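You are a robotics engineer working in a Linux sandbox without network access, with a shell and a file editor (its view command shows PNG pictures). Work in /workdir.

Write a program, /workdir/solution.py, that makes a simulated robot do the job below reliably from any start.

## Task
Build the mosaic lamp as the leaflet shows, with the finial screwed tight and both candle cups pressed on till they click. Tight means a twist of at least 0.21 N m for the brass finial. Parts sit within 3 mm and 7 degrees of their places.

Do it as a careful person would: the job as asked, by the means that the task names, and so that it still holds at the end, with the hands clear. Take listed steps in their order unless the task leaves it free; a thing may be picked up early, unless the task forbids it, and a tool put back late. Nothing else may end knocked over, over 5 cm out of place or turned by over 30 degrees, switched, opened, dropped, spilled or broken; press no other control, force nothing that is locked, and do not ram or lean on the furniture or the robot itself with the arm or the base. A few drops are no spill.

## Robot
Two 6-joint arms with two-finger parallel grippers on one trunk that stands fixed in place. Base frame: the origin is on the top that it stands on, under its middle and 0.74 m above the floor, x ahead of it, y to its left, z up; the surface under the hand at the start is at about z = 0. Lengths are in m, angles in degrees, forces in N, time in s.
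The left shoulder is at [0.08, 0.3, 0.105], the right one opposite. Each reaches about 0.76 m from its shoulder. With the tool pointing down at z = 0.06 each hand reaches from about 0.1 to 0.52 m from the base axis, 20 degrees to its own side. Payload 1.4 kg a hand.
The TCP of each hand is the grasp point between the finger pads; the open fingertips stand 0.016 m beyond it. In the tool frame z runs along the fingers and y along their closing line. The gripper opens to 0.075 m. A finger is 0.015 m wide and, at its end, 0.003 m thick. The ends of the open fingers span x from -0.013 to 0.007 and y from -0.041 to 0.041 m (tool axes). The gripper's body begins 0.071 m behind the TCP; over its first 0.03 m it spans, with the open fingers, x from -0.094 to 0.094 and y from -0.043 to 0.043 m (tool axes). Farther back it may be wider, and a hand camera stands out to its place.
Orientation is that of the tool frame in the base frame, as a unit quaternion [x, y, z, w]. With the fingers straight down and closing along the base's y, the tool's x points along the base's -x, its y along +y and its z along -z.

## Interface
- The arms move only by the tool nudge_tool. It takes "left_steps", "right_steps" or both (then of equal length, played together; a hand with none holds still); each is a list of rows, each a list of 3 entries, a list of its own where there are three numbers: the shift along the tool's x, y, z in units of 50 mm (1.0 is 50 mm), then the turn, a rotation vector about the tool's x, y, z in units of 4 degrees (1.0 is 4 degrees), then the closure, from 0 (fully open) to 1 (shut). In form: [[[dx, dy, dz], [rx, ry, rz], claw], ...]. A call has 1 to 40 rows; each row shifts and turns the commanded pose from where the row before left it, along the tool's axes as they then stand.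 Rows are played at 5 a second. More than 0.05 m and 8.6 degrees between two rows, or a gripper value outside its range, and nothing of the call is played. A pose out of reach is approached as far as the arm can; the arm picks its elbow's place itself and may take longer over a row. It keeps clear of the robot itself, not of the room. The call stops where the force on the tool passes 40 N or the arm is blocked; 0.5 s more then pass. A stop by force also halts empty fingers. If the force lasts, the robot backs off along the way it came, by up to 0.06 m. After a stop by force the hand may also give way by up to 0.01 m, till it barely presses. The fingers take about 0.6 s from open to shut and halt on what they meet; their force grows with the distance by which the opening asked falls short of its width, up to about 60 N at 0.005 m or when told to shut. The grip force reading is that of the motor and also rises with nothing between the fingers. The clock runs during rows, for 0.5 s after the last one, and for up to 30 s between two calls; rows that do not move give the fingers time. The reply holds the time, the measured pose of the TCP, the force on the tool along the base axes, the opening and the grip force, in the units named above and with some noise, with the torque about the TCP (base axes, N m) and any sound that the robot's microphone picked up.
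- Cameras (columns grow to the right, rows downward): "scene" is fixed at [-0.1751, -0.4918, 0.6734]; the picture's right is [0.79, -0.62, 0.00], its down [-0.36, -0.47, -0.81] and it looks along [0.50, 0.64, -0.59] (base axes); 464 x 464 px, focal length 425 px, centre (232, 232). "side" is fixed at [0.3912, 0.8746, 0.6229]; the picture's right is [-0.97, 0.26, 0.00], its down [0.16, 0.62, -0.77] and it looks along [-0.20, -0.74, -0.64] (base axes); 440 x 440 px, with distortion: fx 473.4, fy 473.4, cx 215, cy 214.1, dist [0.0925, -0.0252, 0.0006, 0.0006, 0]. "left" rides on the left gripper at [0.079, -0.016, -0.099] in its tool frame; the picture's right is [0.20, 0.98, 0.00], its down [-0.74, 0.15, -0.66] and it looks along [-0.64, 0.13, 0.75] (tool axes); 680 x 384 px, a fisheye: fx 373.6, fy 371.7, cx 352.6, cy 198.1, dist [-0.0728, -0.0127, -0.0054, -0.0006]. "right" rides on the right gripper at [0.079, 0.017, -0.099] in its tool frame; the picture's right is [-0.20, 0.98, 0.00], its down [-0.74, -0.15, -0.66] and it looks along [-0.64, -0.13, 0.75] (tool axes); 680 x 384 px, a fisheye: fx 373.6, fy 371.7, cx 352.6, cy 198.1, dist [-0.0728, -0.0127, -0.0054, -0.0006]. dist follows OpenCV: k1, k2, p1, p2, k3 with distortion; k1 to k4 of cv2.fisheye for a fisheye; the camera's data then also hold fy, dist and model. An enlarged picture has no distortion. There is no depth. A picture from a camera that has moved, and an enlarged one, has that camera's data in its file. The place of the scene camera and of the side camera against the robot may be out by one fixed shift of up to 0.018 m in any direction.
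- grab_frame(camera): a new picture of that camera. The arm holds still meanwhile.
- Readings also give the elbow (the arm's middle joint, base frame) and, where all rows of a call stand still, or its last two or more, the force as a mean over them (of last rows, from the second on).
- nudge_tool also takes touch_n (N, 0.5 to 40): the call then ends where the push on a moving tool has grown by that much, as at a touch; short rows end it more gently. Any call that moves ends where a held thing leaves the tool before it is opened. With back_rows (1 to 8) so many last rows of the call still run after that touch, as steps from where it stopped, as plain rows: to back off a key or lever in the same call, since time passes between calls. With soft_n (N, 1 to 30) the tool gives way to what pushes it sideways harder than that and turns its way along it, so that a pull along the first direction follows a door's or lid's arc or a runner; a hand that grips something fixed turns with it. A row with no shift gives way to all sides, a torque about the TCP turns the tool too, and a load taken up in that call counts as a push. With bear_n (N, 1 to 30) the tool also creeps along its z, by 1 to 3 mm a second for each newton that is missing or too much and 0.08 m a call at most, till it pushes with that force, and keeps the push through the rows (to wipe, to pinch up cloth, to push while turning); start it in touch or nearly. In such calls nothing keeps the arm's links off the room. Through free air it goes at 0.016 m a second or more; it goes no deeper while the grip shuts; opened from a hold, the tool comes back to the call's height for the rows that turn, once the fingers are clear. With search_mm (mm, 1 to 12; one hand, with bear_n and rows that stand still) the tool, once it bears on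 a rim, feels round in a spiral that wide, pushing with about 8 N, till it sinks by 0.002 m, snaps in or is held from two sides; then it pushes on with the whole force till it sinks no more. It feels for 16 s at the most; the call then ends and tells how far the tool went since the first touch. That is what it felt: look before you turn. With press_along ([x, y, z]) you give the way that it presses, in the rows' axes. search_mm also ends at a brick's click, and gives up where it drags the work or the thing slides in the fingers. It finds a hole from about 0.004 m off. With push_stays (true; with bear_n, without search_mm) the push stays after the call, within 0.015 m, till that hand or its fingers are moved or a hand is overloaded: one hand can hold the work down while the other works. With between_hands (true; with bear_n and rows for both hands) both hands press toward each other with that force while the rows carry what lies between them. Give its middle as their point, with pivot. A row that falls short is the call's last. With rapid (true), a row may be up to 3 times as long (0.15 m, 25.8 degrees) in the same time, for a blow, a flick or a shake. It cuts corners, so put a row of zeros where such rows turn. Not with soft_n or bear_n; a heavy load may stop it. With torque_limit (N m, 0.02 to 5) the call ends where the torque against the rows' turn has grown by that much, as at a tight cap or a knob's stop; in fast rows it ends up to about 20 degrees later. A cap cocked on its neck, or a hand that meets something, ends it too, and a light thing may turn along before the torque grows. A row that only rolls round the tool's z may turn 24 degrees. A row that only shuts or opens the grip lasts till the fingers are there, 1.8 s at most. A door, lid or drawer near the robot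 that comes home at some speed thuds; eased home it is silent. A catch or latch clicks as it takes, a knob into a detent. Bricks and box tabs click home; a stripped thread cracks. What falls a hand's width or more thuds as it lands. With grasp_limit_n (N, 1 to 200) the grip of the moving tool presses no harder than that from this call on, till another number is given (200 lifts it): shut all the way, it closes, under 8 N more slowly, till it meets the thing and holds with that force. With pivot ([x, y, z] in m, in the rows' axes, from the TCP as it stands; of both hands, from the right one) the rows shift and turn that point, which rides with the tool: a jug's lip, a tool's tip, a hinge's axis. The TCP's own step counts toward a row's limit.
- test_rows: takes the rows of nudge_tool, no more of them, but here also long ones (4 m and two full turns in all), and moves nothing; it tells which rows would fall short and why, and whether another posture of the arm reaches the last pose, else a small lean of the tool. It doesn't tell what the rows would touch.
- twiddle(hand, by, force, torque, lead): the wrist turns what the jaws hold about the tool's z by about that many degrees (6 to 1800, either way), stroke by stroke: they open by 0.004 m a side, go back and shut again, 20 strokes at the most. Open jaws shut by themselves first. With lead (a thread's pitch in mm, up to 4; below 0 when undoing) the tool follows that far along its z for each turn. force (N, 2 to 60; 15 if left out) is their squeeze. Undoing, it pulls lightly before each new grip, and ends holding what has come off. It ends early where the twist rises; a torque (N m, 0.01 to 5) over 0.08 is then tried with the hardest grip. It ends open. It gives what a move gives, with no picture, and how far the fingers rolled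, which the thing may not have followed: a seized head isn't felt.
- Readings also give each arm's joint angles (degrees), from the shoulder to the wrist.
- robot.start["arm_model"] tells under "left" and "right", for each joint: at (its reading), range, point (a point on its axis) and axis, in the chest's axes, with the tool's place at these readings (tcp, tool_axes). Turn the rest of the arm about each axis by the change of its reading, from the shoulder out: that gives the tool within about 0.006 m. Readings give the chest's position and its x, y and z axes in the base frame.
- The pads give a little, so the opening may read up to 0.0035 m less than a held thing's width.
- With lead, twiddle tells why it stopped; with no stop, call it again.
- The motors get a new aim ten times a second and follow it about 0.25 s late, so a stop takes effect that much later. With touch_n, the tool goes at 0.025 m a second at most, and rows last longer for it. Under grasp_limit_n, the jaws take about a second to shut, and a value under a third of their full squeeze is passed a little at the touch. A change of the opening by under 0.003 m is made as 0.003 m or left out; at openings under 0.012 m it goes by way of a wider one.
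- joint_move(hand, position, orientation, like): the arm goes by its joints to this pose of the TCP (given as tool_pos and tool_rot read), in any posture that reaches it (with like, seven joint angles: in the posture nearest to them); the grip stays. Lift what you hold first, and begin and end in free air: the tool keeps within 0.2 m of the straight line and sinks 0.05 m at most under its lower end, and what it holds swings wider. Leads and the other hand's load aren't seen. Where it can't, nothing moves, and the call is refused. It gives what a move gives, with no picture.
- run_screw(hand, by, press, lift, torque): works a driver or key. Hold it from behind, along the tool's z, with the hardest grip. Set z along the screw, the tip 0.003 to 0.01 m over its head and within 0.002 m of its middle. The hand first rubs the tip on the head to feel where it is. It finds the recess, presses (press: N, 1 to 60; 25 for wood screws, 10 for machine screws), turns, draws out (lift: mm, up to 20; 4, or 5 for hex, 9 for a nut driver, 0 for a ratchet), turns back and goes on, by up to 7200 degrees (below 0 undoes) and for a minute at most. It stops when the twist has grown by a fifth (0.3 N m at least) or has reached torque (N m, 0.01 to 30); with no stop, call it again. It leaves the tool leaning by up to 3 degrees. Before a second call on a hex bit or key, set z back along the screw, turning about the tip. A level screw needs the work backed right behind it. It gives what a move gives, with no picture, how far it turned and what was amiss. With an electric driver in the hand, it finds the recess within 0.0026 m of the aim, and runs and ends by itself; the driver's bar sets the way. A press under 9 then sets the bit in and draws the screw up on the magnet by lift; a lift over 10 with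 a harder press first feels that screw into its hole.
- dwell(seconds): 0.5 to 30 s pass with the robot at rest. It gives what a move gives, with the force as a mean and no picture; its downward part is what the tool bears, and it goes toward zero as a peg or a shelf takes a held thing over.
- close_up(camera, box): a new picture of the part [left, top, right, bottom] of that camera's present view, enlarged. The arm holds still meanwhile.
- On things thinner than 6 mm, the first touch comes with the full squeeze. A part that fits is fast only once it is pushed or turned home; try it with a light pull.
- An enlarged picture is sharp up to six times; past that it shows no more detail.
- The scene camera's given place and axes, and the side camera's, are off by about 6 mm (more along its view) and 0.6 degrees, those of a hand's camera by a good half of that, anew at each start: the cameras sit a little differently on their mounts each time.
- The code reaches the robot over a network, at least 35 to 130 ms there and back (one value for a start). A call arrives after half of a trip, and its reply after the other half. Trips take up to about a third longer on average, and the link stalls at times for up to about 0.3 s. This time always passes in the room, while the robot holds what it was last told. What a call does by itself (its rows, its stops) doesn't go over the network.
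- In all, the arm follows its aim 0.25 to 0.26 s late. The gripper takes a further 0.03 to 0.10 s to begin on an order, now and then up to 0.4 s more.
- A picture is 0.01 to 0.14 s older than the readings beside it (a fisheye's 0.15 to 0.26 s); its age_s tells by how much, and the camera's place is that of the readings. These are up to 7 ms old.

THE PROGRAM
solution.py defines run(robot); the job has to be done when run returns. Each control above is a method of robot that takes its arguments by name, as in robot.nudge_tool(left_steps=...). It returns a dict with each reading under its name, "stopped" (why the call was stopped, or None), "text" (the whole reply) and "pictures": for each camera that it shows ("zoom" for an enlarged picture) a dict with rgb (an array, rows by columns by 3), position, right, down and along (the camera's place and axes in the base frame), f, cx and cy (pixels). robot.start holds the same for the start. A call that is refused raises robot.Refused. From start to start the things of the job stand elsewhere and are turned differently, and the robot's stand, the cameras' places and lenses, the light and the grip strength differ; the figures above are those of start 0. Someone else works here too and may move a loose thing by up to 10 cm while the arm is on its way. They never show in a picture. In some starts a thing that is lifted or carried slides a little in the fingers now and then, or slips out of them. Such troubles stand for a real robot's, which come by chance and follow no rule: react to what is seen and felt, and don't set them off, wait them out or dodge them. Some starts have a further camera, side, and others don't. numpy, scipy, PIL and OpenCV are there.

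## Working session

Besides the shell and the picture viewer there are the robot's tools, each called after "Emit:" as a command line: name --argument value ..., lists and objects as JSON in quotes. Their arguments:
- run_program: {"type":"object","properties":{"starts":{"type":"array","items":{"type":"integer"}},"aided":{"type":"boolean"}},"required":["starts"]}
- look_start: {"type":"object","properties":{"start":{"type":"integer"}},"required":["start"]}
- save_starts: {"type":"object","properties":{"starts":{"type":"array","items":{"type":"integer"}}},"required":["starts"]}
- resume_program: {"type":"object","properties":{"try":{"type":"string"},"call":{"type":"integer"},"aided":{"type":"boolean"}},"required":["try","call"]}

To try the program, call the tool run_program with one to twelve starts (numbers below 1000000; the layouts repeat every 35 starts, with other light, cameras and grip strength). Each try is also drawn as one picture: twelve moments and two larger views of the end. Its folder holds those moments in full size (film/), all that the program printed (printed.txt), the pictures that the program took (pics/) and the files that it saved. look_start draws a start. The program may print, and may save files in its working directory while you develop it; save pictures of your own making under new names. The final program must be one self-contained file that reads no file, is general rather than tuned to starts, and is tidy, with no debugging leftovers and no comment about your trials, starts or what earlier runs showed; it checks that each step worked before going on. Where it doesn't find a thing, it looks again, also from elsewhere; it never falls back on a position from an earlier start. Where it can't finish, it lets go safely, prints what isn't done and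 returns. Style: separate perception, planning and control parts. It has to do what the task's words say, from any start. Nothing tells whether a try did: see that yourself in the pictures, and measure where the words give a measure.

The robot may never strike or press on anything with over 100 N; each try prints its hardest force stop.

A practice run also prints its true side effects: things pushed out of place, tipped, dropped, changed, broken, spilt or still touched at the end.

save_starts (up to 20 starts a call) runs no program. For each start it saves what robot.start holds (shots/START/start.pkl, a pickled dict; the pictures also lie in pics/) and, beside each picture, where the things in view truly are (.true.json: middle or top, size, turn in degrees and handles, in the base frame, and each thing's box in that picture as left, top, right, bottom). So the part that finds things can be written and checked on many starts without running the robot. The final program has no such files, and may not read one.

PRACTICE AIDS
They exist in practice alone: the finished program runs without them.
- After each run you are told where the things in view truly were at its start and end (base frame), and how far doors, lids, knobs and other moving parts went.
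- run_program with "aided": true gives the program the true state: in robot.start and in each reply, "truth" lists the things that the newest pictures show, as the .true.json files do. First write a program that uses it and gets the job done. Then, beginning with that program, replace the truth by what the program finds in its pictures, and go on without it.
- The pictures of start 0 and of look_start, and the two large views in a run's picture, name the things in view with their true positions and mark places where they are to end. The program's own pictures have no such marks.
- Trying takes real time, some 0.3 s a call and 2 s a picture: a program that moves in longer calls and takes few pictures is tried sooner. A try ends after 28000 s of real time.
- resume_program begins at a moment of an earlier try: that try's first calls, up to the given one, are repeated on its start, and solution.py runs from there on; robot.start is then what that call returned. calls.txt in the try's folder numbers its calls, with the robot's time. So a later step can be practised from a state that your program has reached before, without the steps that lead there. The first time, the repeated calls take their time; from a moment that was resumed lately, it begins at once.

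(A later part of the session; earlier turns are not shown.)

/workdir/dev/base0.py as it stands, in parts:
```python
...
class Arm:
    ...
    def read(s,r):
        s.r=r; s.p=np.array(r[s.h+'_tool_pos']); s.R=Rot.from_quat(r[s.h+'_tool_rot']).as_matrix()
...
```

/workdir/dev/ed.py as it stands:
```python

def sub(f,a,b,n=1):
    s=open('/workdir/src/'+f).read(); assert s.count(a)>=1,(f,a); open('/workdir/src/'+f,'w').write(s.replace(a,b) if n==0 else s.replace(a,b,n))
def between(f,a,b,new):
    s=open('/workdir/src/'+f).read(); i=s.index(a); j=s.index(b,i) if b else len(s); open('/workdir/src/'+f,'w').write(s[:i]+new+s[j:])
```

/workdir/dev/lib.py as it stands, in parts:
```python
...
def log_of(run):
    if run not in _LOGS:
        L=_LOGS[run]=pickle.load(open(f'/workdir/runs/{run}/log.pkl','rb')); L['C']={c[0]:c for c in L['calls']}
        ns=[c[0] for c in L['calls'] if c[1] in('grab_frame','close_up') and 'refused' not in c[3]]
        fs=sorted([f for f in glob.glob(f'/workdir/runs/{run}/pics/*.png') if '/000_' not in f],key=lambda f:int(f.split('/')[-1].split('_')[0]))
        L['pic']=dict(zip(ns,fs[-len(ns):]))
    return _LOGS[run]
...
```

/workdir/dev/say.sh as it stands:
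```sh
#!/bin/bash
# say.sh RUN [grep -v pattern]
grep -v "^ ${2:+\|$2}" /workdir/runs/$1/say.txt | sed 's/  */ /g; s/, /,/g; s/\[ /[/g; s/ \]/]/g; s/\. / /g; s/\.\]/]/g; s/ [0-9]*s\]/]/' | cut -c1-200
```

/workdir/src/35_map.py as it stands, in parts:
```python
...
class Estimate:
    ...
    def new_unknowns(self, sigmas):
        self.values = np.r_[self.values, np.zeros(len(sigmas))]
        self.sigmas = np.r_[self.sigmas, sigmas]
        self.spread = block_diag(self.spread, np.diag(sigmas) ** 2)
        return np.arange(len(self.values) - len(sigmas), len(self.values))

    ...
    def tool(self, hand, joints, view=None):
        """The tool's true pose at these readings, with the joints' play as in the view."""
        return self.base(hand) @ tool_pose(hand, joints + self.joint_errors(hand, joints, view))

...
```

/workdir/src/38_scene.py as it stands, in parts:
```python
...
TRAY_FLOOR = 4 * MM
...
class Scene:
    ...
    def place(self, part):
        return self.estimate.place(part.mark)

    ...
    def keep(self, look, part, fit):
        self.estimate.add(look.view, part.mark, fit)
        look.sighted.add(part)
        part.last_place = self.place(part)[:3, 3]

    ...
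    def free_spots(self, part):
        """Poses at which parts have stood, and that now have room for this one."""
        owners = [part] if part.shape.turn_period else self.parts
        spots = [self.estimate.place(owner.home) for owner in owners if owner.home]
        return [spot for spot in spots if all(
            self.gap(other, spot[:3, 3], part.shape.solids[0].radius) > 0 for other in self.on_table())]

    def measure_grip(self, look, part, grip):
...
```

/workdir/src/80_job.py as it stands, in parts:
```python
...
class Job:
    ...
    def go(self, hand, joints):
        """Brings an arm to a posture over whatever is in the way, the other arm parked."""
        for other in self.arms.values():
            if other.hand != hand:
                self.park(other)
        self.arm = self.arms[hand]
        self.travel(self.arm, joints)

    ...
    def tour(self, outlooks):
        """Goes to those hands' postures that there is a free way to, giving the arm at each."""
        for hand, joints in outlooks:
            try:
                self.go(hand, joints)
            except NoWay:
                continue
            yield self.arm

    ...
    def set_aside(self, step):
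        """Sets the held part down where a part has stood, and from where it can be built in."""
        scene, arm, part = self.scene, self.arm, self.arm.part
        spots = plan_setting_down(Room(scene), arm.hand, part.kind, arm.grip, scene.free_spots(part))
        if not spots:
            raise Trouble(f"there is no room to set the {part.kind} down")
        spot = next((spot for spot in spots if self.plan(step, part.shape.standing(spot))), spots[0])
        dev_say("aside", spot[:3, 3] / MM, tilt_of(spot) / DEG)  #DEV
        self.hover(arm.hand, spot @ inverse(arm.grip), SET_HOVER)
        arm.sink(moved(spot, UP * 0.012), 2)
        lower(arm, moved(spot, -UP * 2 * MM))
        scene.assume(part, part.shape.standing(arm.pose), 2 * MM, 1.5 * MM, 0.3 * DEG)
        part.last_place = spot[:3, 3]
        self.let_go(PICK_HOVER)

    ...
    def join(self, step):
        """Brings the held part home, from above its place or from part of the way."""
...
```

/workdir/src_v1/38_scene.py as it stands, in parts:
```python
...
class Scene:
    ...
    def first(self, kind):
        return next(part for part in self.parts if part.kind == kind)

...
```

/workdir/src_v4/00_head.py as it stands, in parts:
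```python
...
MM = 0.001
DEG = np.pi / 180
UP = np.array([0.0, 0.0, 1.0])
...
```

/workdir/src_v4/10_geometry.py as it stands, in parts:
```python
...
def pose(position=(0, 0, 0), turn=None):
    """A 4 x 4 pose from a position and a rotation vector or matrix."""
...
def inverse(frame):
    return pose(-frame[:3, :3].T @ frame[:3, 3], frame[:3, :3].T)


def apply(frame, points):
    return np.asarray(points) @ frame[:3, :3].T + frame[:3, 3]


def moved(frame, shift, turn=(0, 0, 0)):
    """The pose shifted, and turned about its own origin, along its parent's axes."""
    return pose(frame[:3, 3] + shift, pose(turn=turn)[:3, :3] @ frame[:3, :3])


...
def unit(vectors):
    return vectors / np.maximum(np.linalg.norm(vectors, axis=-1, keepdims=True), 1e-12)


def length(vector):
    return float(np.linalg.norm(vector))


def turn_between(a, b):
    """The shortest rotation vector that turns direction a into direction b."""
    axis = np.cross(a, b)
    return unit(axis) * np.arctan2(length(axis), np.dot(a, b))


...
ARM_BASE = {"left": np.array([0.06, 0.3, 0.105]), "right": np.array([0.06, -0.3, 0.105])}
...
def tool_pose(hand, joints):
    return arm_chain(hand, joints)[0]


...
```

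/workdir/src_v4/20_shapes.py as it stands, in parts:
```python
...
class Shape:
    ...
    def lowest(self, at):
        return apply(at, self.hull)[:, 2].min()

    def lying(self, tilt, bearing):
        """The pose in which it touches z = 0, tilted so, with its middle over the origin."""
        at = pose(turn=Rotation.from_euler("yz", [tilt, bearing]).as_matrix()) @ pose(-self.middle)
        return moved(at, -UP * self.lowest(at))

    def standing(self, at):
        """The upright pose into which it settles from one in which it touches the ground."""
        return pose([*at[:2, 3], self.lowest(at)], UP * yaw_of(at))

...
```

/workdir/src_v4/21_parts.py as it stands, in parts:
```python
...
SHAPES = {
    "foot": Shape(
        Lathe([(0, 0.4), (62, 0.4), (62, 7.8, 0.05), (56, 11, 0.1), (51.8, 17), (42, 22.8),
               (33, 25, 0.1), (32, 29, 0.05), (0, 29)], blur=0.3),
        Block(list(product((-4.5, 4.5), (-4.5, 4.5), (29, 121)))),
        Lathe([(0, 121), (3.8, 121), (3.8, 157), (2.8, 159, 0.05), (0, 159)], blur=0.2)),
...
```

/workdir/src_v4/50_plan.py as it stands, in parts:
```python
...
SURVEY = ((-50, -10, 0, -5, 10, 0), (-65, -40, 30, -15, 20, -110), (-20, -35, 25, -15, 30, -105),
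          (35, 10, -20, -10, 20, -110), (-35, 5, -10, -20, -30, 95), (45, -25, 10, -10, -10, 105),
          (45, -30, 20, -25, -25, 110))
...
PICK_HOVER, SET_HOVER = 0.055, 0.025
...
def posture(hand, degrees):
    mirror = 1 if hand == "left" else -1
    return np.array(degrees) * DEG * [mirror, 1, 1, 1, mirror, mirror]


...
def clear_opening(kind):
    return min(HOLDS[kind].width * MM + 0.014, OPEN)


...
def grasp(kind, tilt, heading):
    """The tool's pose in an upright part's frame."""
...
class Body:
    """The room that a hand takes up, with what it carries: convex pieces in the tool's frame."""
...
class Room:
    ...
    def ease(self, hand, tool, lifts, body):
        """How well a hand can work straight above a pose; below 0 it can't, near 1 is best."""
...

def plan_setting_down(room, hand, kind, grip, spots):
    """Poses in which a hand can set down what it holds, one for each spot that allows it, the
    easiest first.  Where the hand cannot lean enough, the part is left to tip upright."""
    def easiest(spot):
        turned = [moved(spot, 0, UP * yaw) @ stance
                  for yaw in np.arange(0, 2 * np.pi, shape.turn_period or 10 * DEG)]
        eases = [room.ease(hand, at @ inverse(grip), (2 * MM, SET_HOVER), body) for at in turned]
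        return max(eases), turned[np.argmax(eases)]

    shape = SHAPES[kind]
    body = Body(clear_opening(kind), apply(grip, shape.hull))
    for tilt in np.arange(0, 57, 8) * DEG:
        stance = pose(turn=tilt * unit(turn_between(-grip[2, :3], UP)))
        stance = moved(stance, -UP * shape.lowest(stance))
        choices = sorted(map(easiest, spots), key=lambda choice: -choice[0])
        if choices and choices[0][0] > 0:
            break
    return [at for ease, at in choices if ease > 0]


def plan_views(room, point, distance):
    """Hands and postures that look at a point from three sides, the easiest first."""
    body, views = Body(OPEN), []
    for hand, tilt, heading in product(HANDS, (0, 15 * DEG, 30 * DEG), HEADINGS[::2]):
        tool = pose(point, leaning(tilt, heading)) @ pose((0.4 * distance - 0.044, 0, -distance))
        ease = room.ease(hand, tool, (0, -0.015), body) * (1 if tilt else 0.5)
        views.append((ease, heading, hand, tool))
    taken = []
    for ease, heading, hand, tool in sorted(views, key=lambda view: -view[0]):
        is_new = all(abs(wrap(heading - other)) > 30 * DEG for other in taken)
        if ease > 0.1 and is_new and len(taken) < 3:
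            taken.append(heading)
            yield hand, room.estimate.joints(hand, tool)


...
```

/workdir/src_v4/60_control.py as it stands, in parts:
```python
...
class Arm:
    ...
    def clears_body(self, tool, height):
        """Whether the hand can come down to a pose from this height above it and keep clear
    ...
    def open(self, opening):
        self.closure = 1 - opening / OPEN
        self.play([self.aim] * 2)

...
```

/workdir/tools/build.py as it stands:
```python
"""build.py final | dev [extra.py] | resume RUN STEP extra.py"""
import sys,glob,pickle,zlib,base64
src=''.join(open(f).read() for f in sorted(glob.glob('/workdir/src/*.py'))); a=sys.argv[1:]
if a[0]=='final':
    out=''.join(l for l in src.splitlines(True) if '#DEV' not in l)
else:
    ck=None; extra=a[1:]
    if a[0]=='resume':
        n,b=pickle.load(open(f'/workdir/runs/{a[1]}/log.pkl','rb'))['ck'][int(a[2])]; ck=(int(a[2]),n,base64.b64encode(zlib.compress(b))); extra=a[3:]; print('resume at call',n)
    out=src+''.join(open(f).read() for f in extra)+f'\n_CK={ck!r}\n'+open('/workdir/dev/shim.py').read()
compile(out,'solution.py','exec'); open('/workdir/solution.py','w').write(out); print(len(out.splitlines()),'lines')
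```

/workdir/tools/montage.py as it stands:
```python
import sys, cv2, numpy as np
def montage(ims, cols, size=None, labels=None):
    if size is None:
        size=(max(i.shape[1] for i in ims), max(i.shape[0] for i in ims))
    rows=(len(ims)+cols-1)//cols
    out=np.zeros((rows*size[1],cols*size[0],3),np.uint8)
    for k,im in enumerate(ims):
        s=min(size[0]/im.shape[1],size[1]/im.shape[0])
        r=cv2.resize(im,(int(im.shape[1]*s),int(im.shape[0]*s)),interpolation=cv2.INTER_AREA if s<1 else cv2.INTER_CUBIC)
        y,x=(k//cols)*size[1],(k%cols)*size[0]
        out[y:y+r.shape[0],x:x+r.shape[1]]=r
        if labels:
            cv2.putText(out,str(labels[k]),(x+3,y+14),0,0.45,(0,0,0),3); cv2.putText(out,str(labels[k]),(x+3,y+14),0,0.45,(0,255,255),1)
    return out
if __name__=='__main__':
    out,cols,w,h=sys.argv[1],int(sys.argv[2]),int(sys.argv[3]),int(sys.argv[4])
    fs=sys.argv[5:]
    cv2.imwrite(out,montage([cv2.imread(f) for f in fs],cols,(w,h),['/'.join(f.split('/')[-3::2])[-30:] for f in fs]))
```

```bash
cd /workdir && grep -n "likely_cameras" src/*.py; pgrep -af t_boot; export OMP_NUM_THREADS=1 OPENBLAS_NUM_THREADS=1; (nohup sh -c 'python3 dev/t_boot.py 19 21 3.6; python3 dev/t_boot.py 8 13 3.6; python3 dev/t_boot.py 20 21 0; python3 dev/t_boot.py 21 35 3.6' > /tmp/b0.txt 2>&1 &); for s in 0 11; do echo "#### $s"; dev/say.sh 017_start$s "TEXT every\|confirm\|lowered\| off \| scene \|shut" | cut -c1-170; done
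```

```text
src/35_map.py:110:    def likely_cameras(self, view):
src/38_scene.py:167:                for likely in self.estimate.likely_cameras(look.view)
#### 0
[71] == step 10 shade real 198
[71] anyhow shade right 15 0.84 0.84
[80] tip shade 0.05 0.5046
[103] settle [(89,527),(88,265),(90,520),(90,526),(89,262),(91,263),(92,523),(90,262),(90,272),(91,521)] [0.82,0.71,0.8,0.84]
[103] found shade [371.8 -22.7 31.3] 89.64 [373,-23,-8,66,90]
[103] anyhow shade left -50 0.81 0.81
[114] aside [388.6 -28.9 6.6] 7.973
[144] settle [(1,699),(82,-68),(0,702),(0,698),(0,704),(179,122),(98,-122),(180,121),(180,120),(180,117)] [0.7,0.8,0.79,0.8]
[144] found shade [388.9 -30.5 38.3] 0.253 [390,-31,4,117,0]
[144] == step 5 finial real 465
[145] anyhow finial left 10 0.84 0.84
[155] tip finial 0.06 0.2463
[177] settle [(77,41),(87,25),(92,40),(34,21),(60,88),(103,-90),(93,-91),(88,-101),(146,-79),(120,-29)] [0.53,0.55]
[177] found finial [214.5 343.2 27.9] 59.59 [226,327,-11,-160,119]
[178] anyhow finial left -35 0.71 0.71
[189] aside [239.2 341.3 4.1] 0.01021
[215] settle [(119,340),(120,340),(119,340),(52,26),(120,339),(10,73),(61,-9),(60,-45),(61,-2),(128,-92),(60,-12),(170,-28)] [0.78,0.82,0.83,0.77]
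[215] found finial [228 361.5 15] 119.2 [229,360,-11,41,119]
[216] anyhow finial left -85 0.81 0.81
[226] aside [238.8 341.5 12.3] 48.01
[252] settle [(0,27),(25,48),(120,367),(31,32),(37,10),(119,367),(30,64),(29,43),(119,367),(180,-40),(155,-24),(60,-18),(149,-67),(143,-72),(61,-25),(150,6),(151,2),(61,-
[252] found finial [243.8 376.7 15] 119.1 [245,374,-11,-144,119]
[252] TROUBLE no hand can reach the finial
[254] == step 1 blue bead real 923
[255] anyhow blue bead left 10 0.84 0.84
[265] tip blue bead 0.06 0.5843
[297] settle [(119,18),(61,20),(120,52),(60,62),(119,42),(72,401),(108,389),(125,32),(54,35),(61,30),(119,21),(60,55),(120,52),(61,34),(108,394),(72,410),(55,28),(126,39)
[297] found blue bead [218.9 439.3 23.5] 72.46 [220,437,-8,53,72]
[298] anyhow blue bead left -35 0.82 0.82
[308] aside [234.6 421.8 4.1] 0.03833
[333] settle [(0,468),(92,112),(90,112),(0,469),(93,95),(88,104),(1,471),(92,109),(87,106),(1,463),(93,122),(97,103),(180,409),(88,110),(90,117),(180,412),(87,105),(92,91
[333] found blue bead [235.1 421.1 21.1] 0.4226 [236,419,4,-113,0]
[333] == step 9 candle real 1278
[333] anyhow candle right 10 0.81 0.81
[343] tip candle 0.09 0.6694
[365] settle [(90,421),(89,366),(91,408),(89,337),(90,391),(87,264),(88,252),(93,366),(90,366),(91,419),(89,338),(91,395),(90,364),(93,307),(92,366),(87,266)] [0.71,0.78,
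[365] found candle [325.2 -113.4 21.8] 90.05 [329,-118,-3,-131,90]
[365] anyhow candle right 70 0.72 0.72
[375] aside [310.8 -96.9 11.1] 24.02
[401] settle [(62,-183),(56,-120),(28,-216),(118,-159),(124,-149),(152,-143)] []
[424] settle [(1,430),(0,444),(0,442),(0,432),(179,432),(180,428),(180,429),(180,428)] [0.8,0.74,0.75,0.75]
[424] found candle [311 -97.2 23.8] 0.007987 [312,-99,4,66,0]
[424] == step 6 cup real 1721
[424] anyhow cup right 10 0.85 0.85
[433] tip cup 0.04 0.3477
[457] settle [(0,595),(0,595),(0,594),(0,595),(180,90),(180,-14),(180,66),(180,-13)] [0.8,0.75,0.63,0.69]
[457] found cup [203 -35.6 19.2] 0.1918 [203,-39,4,31,0]
[457] == step 4 red bead real 1859
[457] anyhow red bead left 15 0.88 0.88
[466] tip red bead 0.06 0.5752
[488] settle [(90,345),(90,347),(90,345),(90,347),(90,346),(58,50),(90,347),(90,347),(85,56),(90,346),(90,347),(90,347),(90,345),(90,348),(90,352),(90,348),(90,347),(122,
[488] found red bead [255.7 521.8 17.9] 89.98 [256,520,-2,-141,90]
[488] anyhow red bead left 90 0.85 0.85
[497] aside [230.3 506.2 11.7] 48.01
[523] settle [(127,285),(53,299),(30,68),(53,298),(127,283),(137,156),(127,286),(53,298),(53,300),(116,138),(49,299),(53,299),(127,281),(150,66),(127,285),(53,298),(43,11
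[523] found red bead [234.2 516.1 18.3] 53.16 [235,515,-5,-149,127]
[523] anyhow red bead left 50 0.77 0.77
[532] aside [230.4 506.2 5.7] 8.005
[557] settle [(0,435),(35,118),(35,115),(0,428),(92,116),(20,153),(0,429),(66,131),(119,134),(0,428),(64,143),(116,133),(180,380),(145,115),(145,106),(180,378),(88,102),(
[557] found red bead [231.1 506.5 15.8] 0.2334 [232,505,4,-152,180]
#### 11
[68] == step 10 shade real 200
[68] anyhow shade right 15 0.86 0.86
[77] tip shade 0.04 0.3221
[97] settle [(89,502),(88,270),(91,414),(89,279),(90,500),(89,251),(91,257),(92,433),(89,245),(91,499),(90,260),(91,503)] [0.84,0.76,0.71,0.77]
[97] found shade [347.6 -289.7 31.3] 89.79 [353,-292,-4,25,90]
[97] anyhow shade right 55 0.81 0.81
[106] aside [343.2 -281 6.5] 7.972
[131] settle [(65,-296),(92,-257),(67,-299),(115,-342),(88,-266),(113,-281)] []
[149] settle [(0,734),(0,734),(0,734),(0,735),(180,197),(180,159),(180,179),(180,201)] [0.75,0.79,0.77,0.82]
[149] found shade [343.4 -283.5 38.7] 0.178 [349,-286,4,148,0]
[149] == step 5 finial real 496
[150] anyhow finial left 10 0.86 0.86
[160] tip finial 0.07 0.6129
[184] settle [(119,371),(119,371),(119,372),(58,-22),(119,372),(120,372),(61,-57),(61,-66),(61,-72),(122,-79),(61,-65),(60,-64)] [0.77,0.84,0.81,0.84]
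[184] found finial [183.2 137.4 16] 119.2 [189,133,-11,143,119]
[185] anyhow finial left -90 0.59 0.59
[194] aside [178.7 112.4 12.7] 56.01
[222] settle [(85,270),(85,272),(85,271),(85,270),(85,270),(85,271),(95,-111),(95,-140),(95,-127),(95,-129),(95,-124),(95,-108)] [0.73,0.81,0.73,0.69]
[222] found finial [154.2 106.2 18.1] 85.04 [161,104,-2,-110,85]
[223] anyhow finial left -85 0.85 0.85
[233] aside [178.5 112 11.8] 48.01
[260] settle [(85,290),(85,290),(85,290),(85,290),(28,0),(85,289),(95,-125),(95,-112),(95,-110),(95,-124),(152,-106),(95,-105)] [0.73,0.82,0.73,0.68]
[260] found finial [152.8 115.8 18.2] 84.92 [159,114,-2,-110,85]
[261] anyhow finial left -85 0.81 0.82
[271] aside [178.5 111.7 11.8] 48.01
[279] == step 1 blue bead real 1070
[280] anyhow blue bead left 10 0.83 0.83
[289] tip blue bead 0.07 0.5266
[311] settle [(72,394),(38,75),(38,63),(113,-7),(121,35),(59,56),(108,380),(142,58),(142,58),(67,-7),(59,51),(121,43)] [0.73,0.76,0.71,0.73]
[311] found blue bead [189.8 208.7 23] 72.32 [196,206,-8,-7,108]
[311] anyhow blue bead right -35 0.82 0.82
[321] aside [178.3 192.1 4.3] 0.007854
[346] settle [(0,414),(90,84),(89,75),(0,414),(97,66),(83,69),(1,413),(126,72),(71,59),(1,418),(126,66),(85,83),(180,370),(90,73),(91,68),(180,374),(83,59),(97,67),(179,3
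[346] found blue bead [177.7 191.6 21] 0.07033 [184,189,4,-98,180]
[346] == step 9 candle real 1409
[347] anyhow candle right 15 0.81 0.81
[357] tip candle 0.07 0.5262
[385] settle [(91,309),(88,175),(88,174),(94,213),(91,309),(91,264),(90,309),(88,193),(86,207),(89,175),(92,308),(92,310),(86,174),(89,174),(89,308),(90,267),(92,263),(94
[385] found candle [255.5 -338 21.6] 90.68 [261,-344,-3,10,90]
[386] anyhow candle right -50 0.46 0.46
[396] aside [276.7 -366.9 9.1] 16.01
[422] settle [(1,424),(12,414),(11,353),(0,420),(0,420),(0,420),(3,272),(3,273),(179,405),(168,325),(169,316),(180,407),(180,407),(180,407),(177,407),(177,406)] [0.74,0.7
[422] found candle [275.3 -367.5 23.8] 0.09348 [280,-370,4,-68,0]
[422] == step 6 cup real 1774
[423] anyhow cup right 5 0.62 0.62
[433] tip cup 0.04 0.6174
[456] settle [(0,571),(0,569),(0,571),(0,571),(180,75),(180,75),(180,77),(180,75)] [0.78,0.69,0.66,0.68]
[456] found cup [202.1 -275.2 17.7] 0.07015 [208,-278,4,-121,0]
[456] == step 4 red bead real 1906
[457] anyhow red bead left 0 0.68 0.68
[467] tip red bead 0.15 0.0857
[468] TROUBLE the left arm was stopped on its way
[469] TEXT heard: thud
```

```bash
cd /workdir && for s in 21 25; do echo "#### $s"; dev/say.sh 017_start$s "TEXT every\|confirm\|lowered\| off \| scene \|shut\|settle" | cut -c1-130; done; dev/say.sh 017_start11 | tail -5 | cut -c1-200; cat /tmp/b0.txt
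```

```text
#### 21
[66] == step 10 shade real 194
[66] anyhow shade right 10 0.85 0.85
[75] tip shade 0.09 0.7323
[98] found shade [306.3 -330.4 31.8] 90.05 [308,-331,-8,-157,90]
[98] anyhow shade right -60 0.24 0.24
[107] aside [336.5 -343.8 13.5] 23.99
[133] found shade [335.6 -343.4 38.7] 0.1825 [338,-345,4,138,0]
[133] == step 5 finial real 431
[134] anyhow finial left 10 0.86 0.86
[144] tip finial 0.07 0.6054
[174] found finial [152.2 149.8 14.7] 119.6 [157,151,-12,145,120]
[175] anyhow finial left -90 0.73 0.73
[184] aside [180.3 108.4 12.8] 56.01
[212] found finial [200.1 136.2 14.7] 119.6 [206,137,-12,126,120]
[213] anyhow finial left -90 0.66 0.66
[222] aside [179.9 108.3 12.8] 56.01
[258] found finial [198.3 136.7 14.7] 119.2 [204,138,-11,131,119]
[259] anyhow finial left -90 0.79 0.79
[268] aside [179.6 108.3 13] 56.01
[276] == step 1 blue bead real 1069
[277] anyhow blue bead left 10 0.83 0.83
[286] tip blue bead 0.07 0.5664
[307] found blue bead [197.5 199.6 23.1] 89.82 [204,201,-4,-12,90]
[308] anyhow blue bead left -50 0.69 0.69
[321] aside [179 188.3 7.5] 16.02
[349] found blue bead [179.1 189.9 21.1] 0.2348 [185,191,4,148,0]
[349] == step 9 candle real 1451
[350] anyhow candle right 15 0.81 0.81
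[360] tip candle 0.06 0.5891
[382] found candle [241.7 -254 21.8] 90.05 [246,-257,-3,-150,90]
[382] anyhow candle left -50 0.67 0.67
[392] TROUBLE there is no room to set the candle down
[395] == step 6 cup real 1683
[396] anyhow cup right 5 0.69 0.69
[406] tip cup 0.05 0.4528
[416] TROUBLE the right arm was stopped on its way
[418] == step 4 red bead real 1780
[426] anyhow red bead left -5 0.71 0.71
[437] tip red bead 0.15 -1
[437] TROUBLE a pose is out of the left arm's reach
#### 25
[73] == step 10 shade real 216
[73] anyhow shade right 15 0.84 0.84
[82] tip shade 0.05 0.5033
[105] found shade [372 -23.4 31.1] 89.65 [374,-27,-8,66,90]
[105] anyhow shade left -50 0.8 0.8
[115] aside [388 -27.3 6.4] 7.98
[142] found shade [386.8 -26.8 38.4] 0.2384 [390,-30,4,123,0]
[142] == step 5 finial real 464
[143] anyhow finial left 10 0.84 0.84
[154] tip finial 0.06 0.4004
[176] found finial [223.7 334.6 18.2] 84.93 [230,332,-2,-10,85]
[177] anyhow finial left -50 0.78 0.78
[188] aside [228.3 362.6 7.1] 16
[213] found finial [228.7 361.1 23.7] 0.2279 [235,359,4,101,0]
[213] == step 1 blue bead real 754
[214] anyhow blue bead left 10 0.85 0.85
[223] tip blue bead 0.06 0.5942
[244] found blue bead [221 437.7 23.4] 72.16 [229,435,-8,176,72]
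[245] anyhow blue bead left -35 0.83 0.83
[255] aside [227.3 442.2 4.2] 0.04817
[280] found blue bead [227.9 441.4 21] 0.3348 [236,439,4,47,0]
[280] == step 9 candle real 1057
[280] anyhow candle right 15 0.86 0.86
[291] tip candle 0.07 0.4892
[315] found candle [269.5 -104.5 22] 90.26 [275,-108,-3,-111,90]
[315] TROUBLE no hand can reach the candle
[317] == step 6 cup real 1285
[317] anyhow cup left 10 0.83 0.83
[326] tip cup 0.04 0.7737
[349] found cup [200.1 -21 17.7] 0.1676 [203,-22,4,-175,0]
[349] == step 4 red bead real 1424
[349] anyhow red bead left 15 0.87 0.87
[358] tip red bead 0.06 0.7262
[387] found red bead [245.9 514.2 17.8] 73.2 [254,512,-4,-136,107]
[387] anyhow red bead left 60 0.68 0.68
[397] aside [226.3 526.9 7] 15.99
[422] found red bead [226.4 527.6 15.6] 0.2684 [235,525,4,-133,180]
[457] anyhow red bead left 0 0.68 0.68
[466] shut 0.0281 [-0.6 0.5 -0.7 0.1 0.2 -0]
[467] tip red bead 0.15 0.0857
[468] TROUBLE the left arm was stopped on its way
[469] TEXT heard: thud
```

```bash
cd /workdir && python3 - <<'E'
exec(open('/workdir/dev/lib.py').read())
for run,a,b in(('017_start11',467,470),('017_start21',407,418)):
    L=log_of(run)
    for n in range(a,b):
        c=L['C'][n]
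        if c[1]!='nudge_tool': continue
        odd=[l for l in c[3]['text'].split('\n') if l and not l.startswith(('time','left','right_','right ','chest'))]
        m=[e[3] for e in L['ev'] if e[0]=='move' and e[1]==n][0]
        print(n,[k for k in c[2]],len(list(c[2].values())[0]),c[3]['stopped'],' | '.join(odd)[:330],(m['aim']/DEG).round(),(m['q']/DEG).round(),(m['tool'][:3,3]/MM).round())
E
```

```text
467 ['left_steps'] 7 None  [-25. -28.  46. -19.  -2. -42.] [-25. -29.  46. -19.  -2. -43.] [177. 279.  78.]
468 ['left_steps'] 23 None  [-87. -70.  51.  -9.  60.  65.] [-85. -66.  42.  -7.  58.  63.] [189. 257. 189.]
469 ['left_steps'] 2 None heard: thud [-85. -66.  42.  -7.  58.  63.] [-87. -66.  42.  -7.  58.  64.] [187. 254. 187.]
407 ['right_steps'] 37 None  [ 34.   9.  45. -14. -25.  24.] [ 34.   9.  44. -15. -25.  24.] [ 183. -321.   60.]
408 ['right_steps'] 2 None  [ 34.   9.  45. -14. -25.  24.] [ 34.   9.  44. -15. -25.  24.] [ 182. -321.   60.]
409 ['right_steps'] 5 None  [ 34.   5.  41.  -7. -25.  24.] [ 34.   5.  41.  -7. -26.  24.] [ 183. -321.   90.]
410 ['right_steps'] 2 None  [ 34.   5.  41.  -7. -25.  24.] [ 34.   5.  41.  -7. -26.  25.] [ 184. -321.   90.]
411 ['right_steps'] 1 None  [ 34.   5.  41.  -7. -25.  24.] [ 34.   5.  41.  -7. -26.  25.] [ 184. -321.   90.]
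416 ['right_steps'] 24 None  [-20. -41.  44. -18.  -1.  -3.] [-20. -41.  43. -17.  -1.  -3.] [ 165. -339.  110.]
417 ['right_steps'] 7 None  [-20. -37.  30.  -8.  -1.  -3.] [-20. -37.  31.  -8.  -1.  -3.] [ 165. -338.  158.]
```

```bash
cd /workdir && cat dev/x_old.py dev/x_tipgo.py dev/x_go.py; cat /tmp/b0.txt; python3 - <<'E'
exec(open('dev/ed.py').read())
between('50_plan.py','def plan_setting_down(','def plan_views(','''def plan_setting_down(room, hand, kind, grip, spots):
    """Poses in which a hand can set down what it holds, one for each spot that allows it, the
    easiest first.  Where the hand cannot lean enough, the part is left to tip upright, or else
    is laid down so that it can be grasped from nearer its top."""
    def stance(degrees):
        lean = turn_between(-grip[2, :3], UP)
        bearing = np.arctan2(-lean[0], lean[1])
        return shape.lying(degrees * DEG, bearing) @ pose(turn=-UP * bearing)

    def easiest(spot, stances):
        turned = [moved(spot, 0, UP * yaw)
                  for yaw in np.arange(0, 2 * np.pi, shape.turn_period or 10 * DEG)]
        eases = [min(room.ease(hand, at @ each @ inverse(grip), (2 * MM, SET_HOVER), body)
                     for each in stances) for at in turned]
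        return max(eases), turned[np.argmax(eases)] @ stances[0]

    shape = SHAPES[kind]
    body = Body(clear_opening(kind), apply(grip, shape.hull))
    for tilts in ([0], [10], [20], [28], [85, 120]):
        choices = [easiest(spot, [stance(tilt) for tilt in tilts]) for spot in spots]
        if any(ease > 0 for ease, _ in choices):
            break
    return [at for ease, at in sorted(choices, key=lambda choice: -choice[0]) if ease > 0]


''')
sub('20_shapes.py','''    def standing(self, at):''','''    def footing(self, at):
        """The point under its middle, level with its lowest one."""
        return np.r_[apply(at, self.middle)[:2], self.lowest(at)]

    def standing(self, at):''')
sub('38_scene.py',"part.last_place = self.place(part)[:3, 3]","part.last_place = part.shape.footing(self.place(part))")
sub('38_scene.py','''for owner in owners if owner.home]
''','''for owner in owners if owner.home]
        if part.last_place[2] < 2 * TRAY_FLOOR and not part.shape.turn_period:
            spots.append(pose(part.last_place))
''')
sub('80_job.py','''        for hand, joints in outlooks:
            try:
                self.go(hand, joints)
''','''        for hand, joints in outlooks:
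            if not self.arms[hand].clears_body(self.scene.estimate.tool(hand, joints), 0):
                continue
            try:
                self.go(hand, joints)
''')
E
python3 - <<'E'
exec(open('/workdir/dev/lib.py').read())
for d in SURVEY: print(d, length((tool_pose('left',posture('left',d))[:3,3]-ARM_BASE['left'])[:2]), tool_pose('left',posture('left',d))[2,3])
sh=SHAPES['finial']; grip=inverse(grasp('finial',-85*DEG,1.0)); lean=turn_between(-grip[2,:3],UP); b=np.arctan2(-lean[0],lean[1])
print((sh.lying(.5,b)@pose(turn=-UP*b))[:3,:3]-pose(turn=.5*unit(lean))[:3,:3])
E
```

```text
def dev_patch(job,k):
    sc=job.scene
    for p in sc.parts[:k+1]: p.built_in=True
    for a in job.arms.values(): a.has_moved=True
    job.missed=set(); job.trusted={sc.foot}

def dev_resume(job,k):
    dev_patch(job,k); sc=job.scene
    for step in STEPS[k:]:
        dev_checkpoint(job, step); part=sc.parts[step.part]
        angle={'blue bead':70,'red bead':70,'finial':70,'cup':50,'candle':70,'shade':60}.get(part.kind)
        if angle:
            try: dev_tip(job,part,angle)
            except Trouble as e: dev_say('TIP TROUBLE',e); job.let_go(.05)
        job.carry_out(step)
    job.withdraw()

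def dev_resume(job,k):
    dev_patch(job,k)
    for step in STEPS[k:]:
        dev_checkpoint(job, step)
        job.carry_out(step)
    job.withdraw()
(-50, -10, 0, -5, 10, 0) 0.22590877660360495 0.2255618847360253
(-65, -40, 30, -15, 20, -110) 0.20931642613191215 0.2193480367752837
(-20, -35, 25, -15, 30, -105) 0.22716857054075687 0.2493673293068881
(35, 10, -20, -10, 20, -110) 0.3964944337205344 0.2686731893904468
(-35, 5, -10, -20, -30, 95) 0.3876066799138662 0.2730105701295777
(45, -25, 10, -10, -10, 105) 0.24756090005516918 0.2616369734944017
(45, -30, 20, -25, -25, 110) 0.2722858612047797 0.27412932489053066
[[-0. -0.  0.]
 [ 0. -0. -0.]
 [ 0.  0. -0.]]
```

```bash
cd /workdir && python3 - <<'E'
exec(open('dev/ed.py').read())
sub('80_job.py',"part.last_place = spot[:3, 3]","part.last_place = part.shape.footing(spot)")
E
cat >> dev/x_old.py <<'E'
    if not hasattr(sc.estimate,'certain'): sc.estimate.certain=sc.estimate.new_unknowns(np.full(6,1e-6))
E
pgrep -af t_boot; cat /tmp/b0.txt; python3 tools/build.py dev
```

```text
7053 sh -c python3 dev/t_boot.py 19 21 3.6; python3 dev/t_boot.py 8 13 3.6; python3 dev/t_boot.py 20 21 0; python3 dev/t_boot.py 21 35 3.6
2331 lines
```

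```bash
cd /workdir && python3 tools/build.py dev && grep -c "likely_cameras\|footing" solution.py && cat /tmp/b0.txt
```

```text
2331 lines
5
017_start25 [[-3, 5, 3], [-3, 2, -8]] err 0.1 0.4 n 85 lost [] 149s 
017_start3 [[-2, 4, 7], [4, 3, -6]] err 0.1 0.5 n 88 lost [] 58s 
015_start15 [[-6, -3, -5], [-1, -6, -1]] err 0.3 0.4 n 89 lost [] 53s 
015_start16 [[-4, 1, -8], [4, 5, -3]] err 0.1 0.1 n 78 lost ['shade'] 55s 
015_start18 [[-6, -3, -5], [6, -4, 3]] err 0.3 0.4 n 91 lost [] 60s 
```

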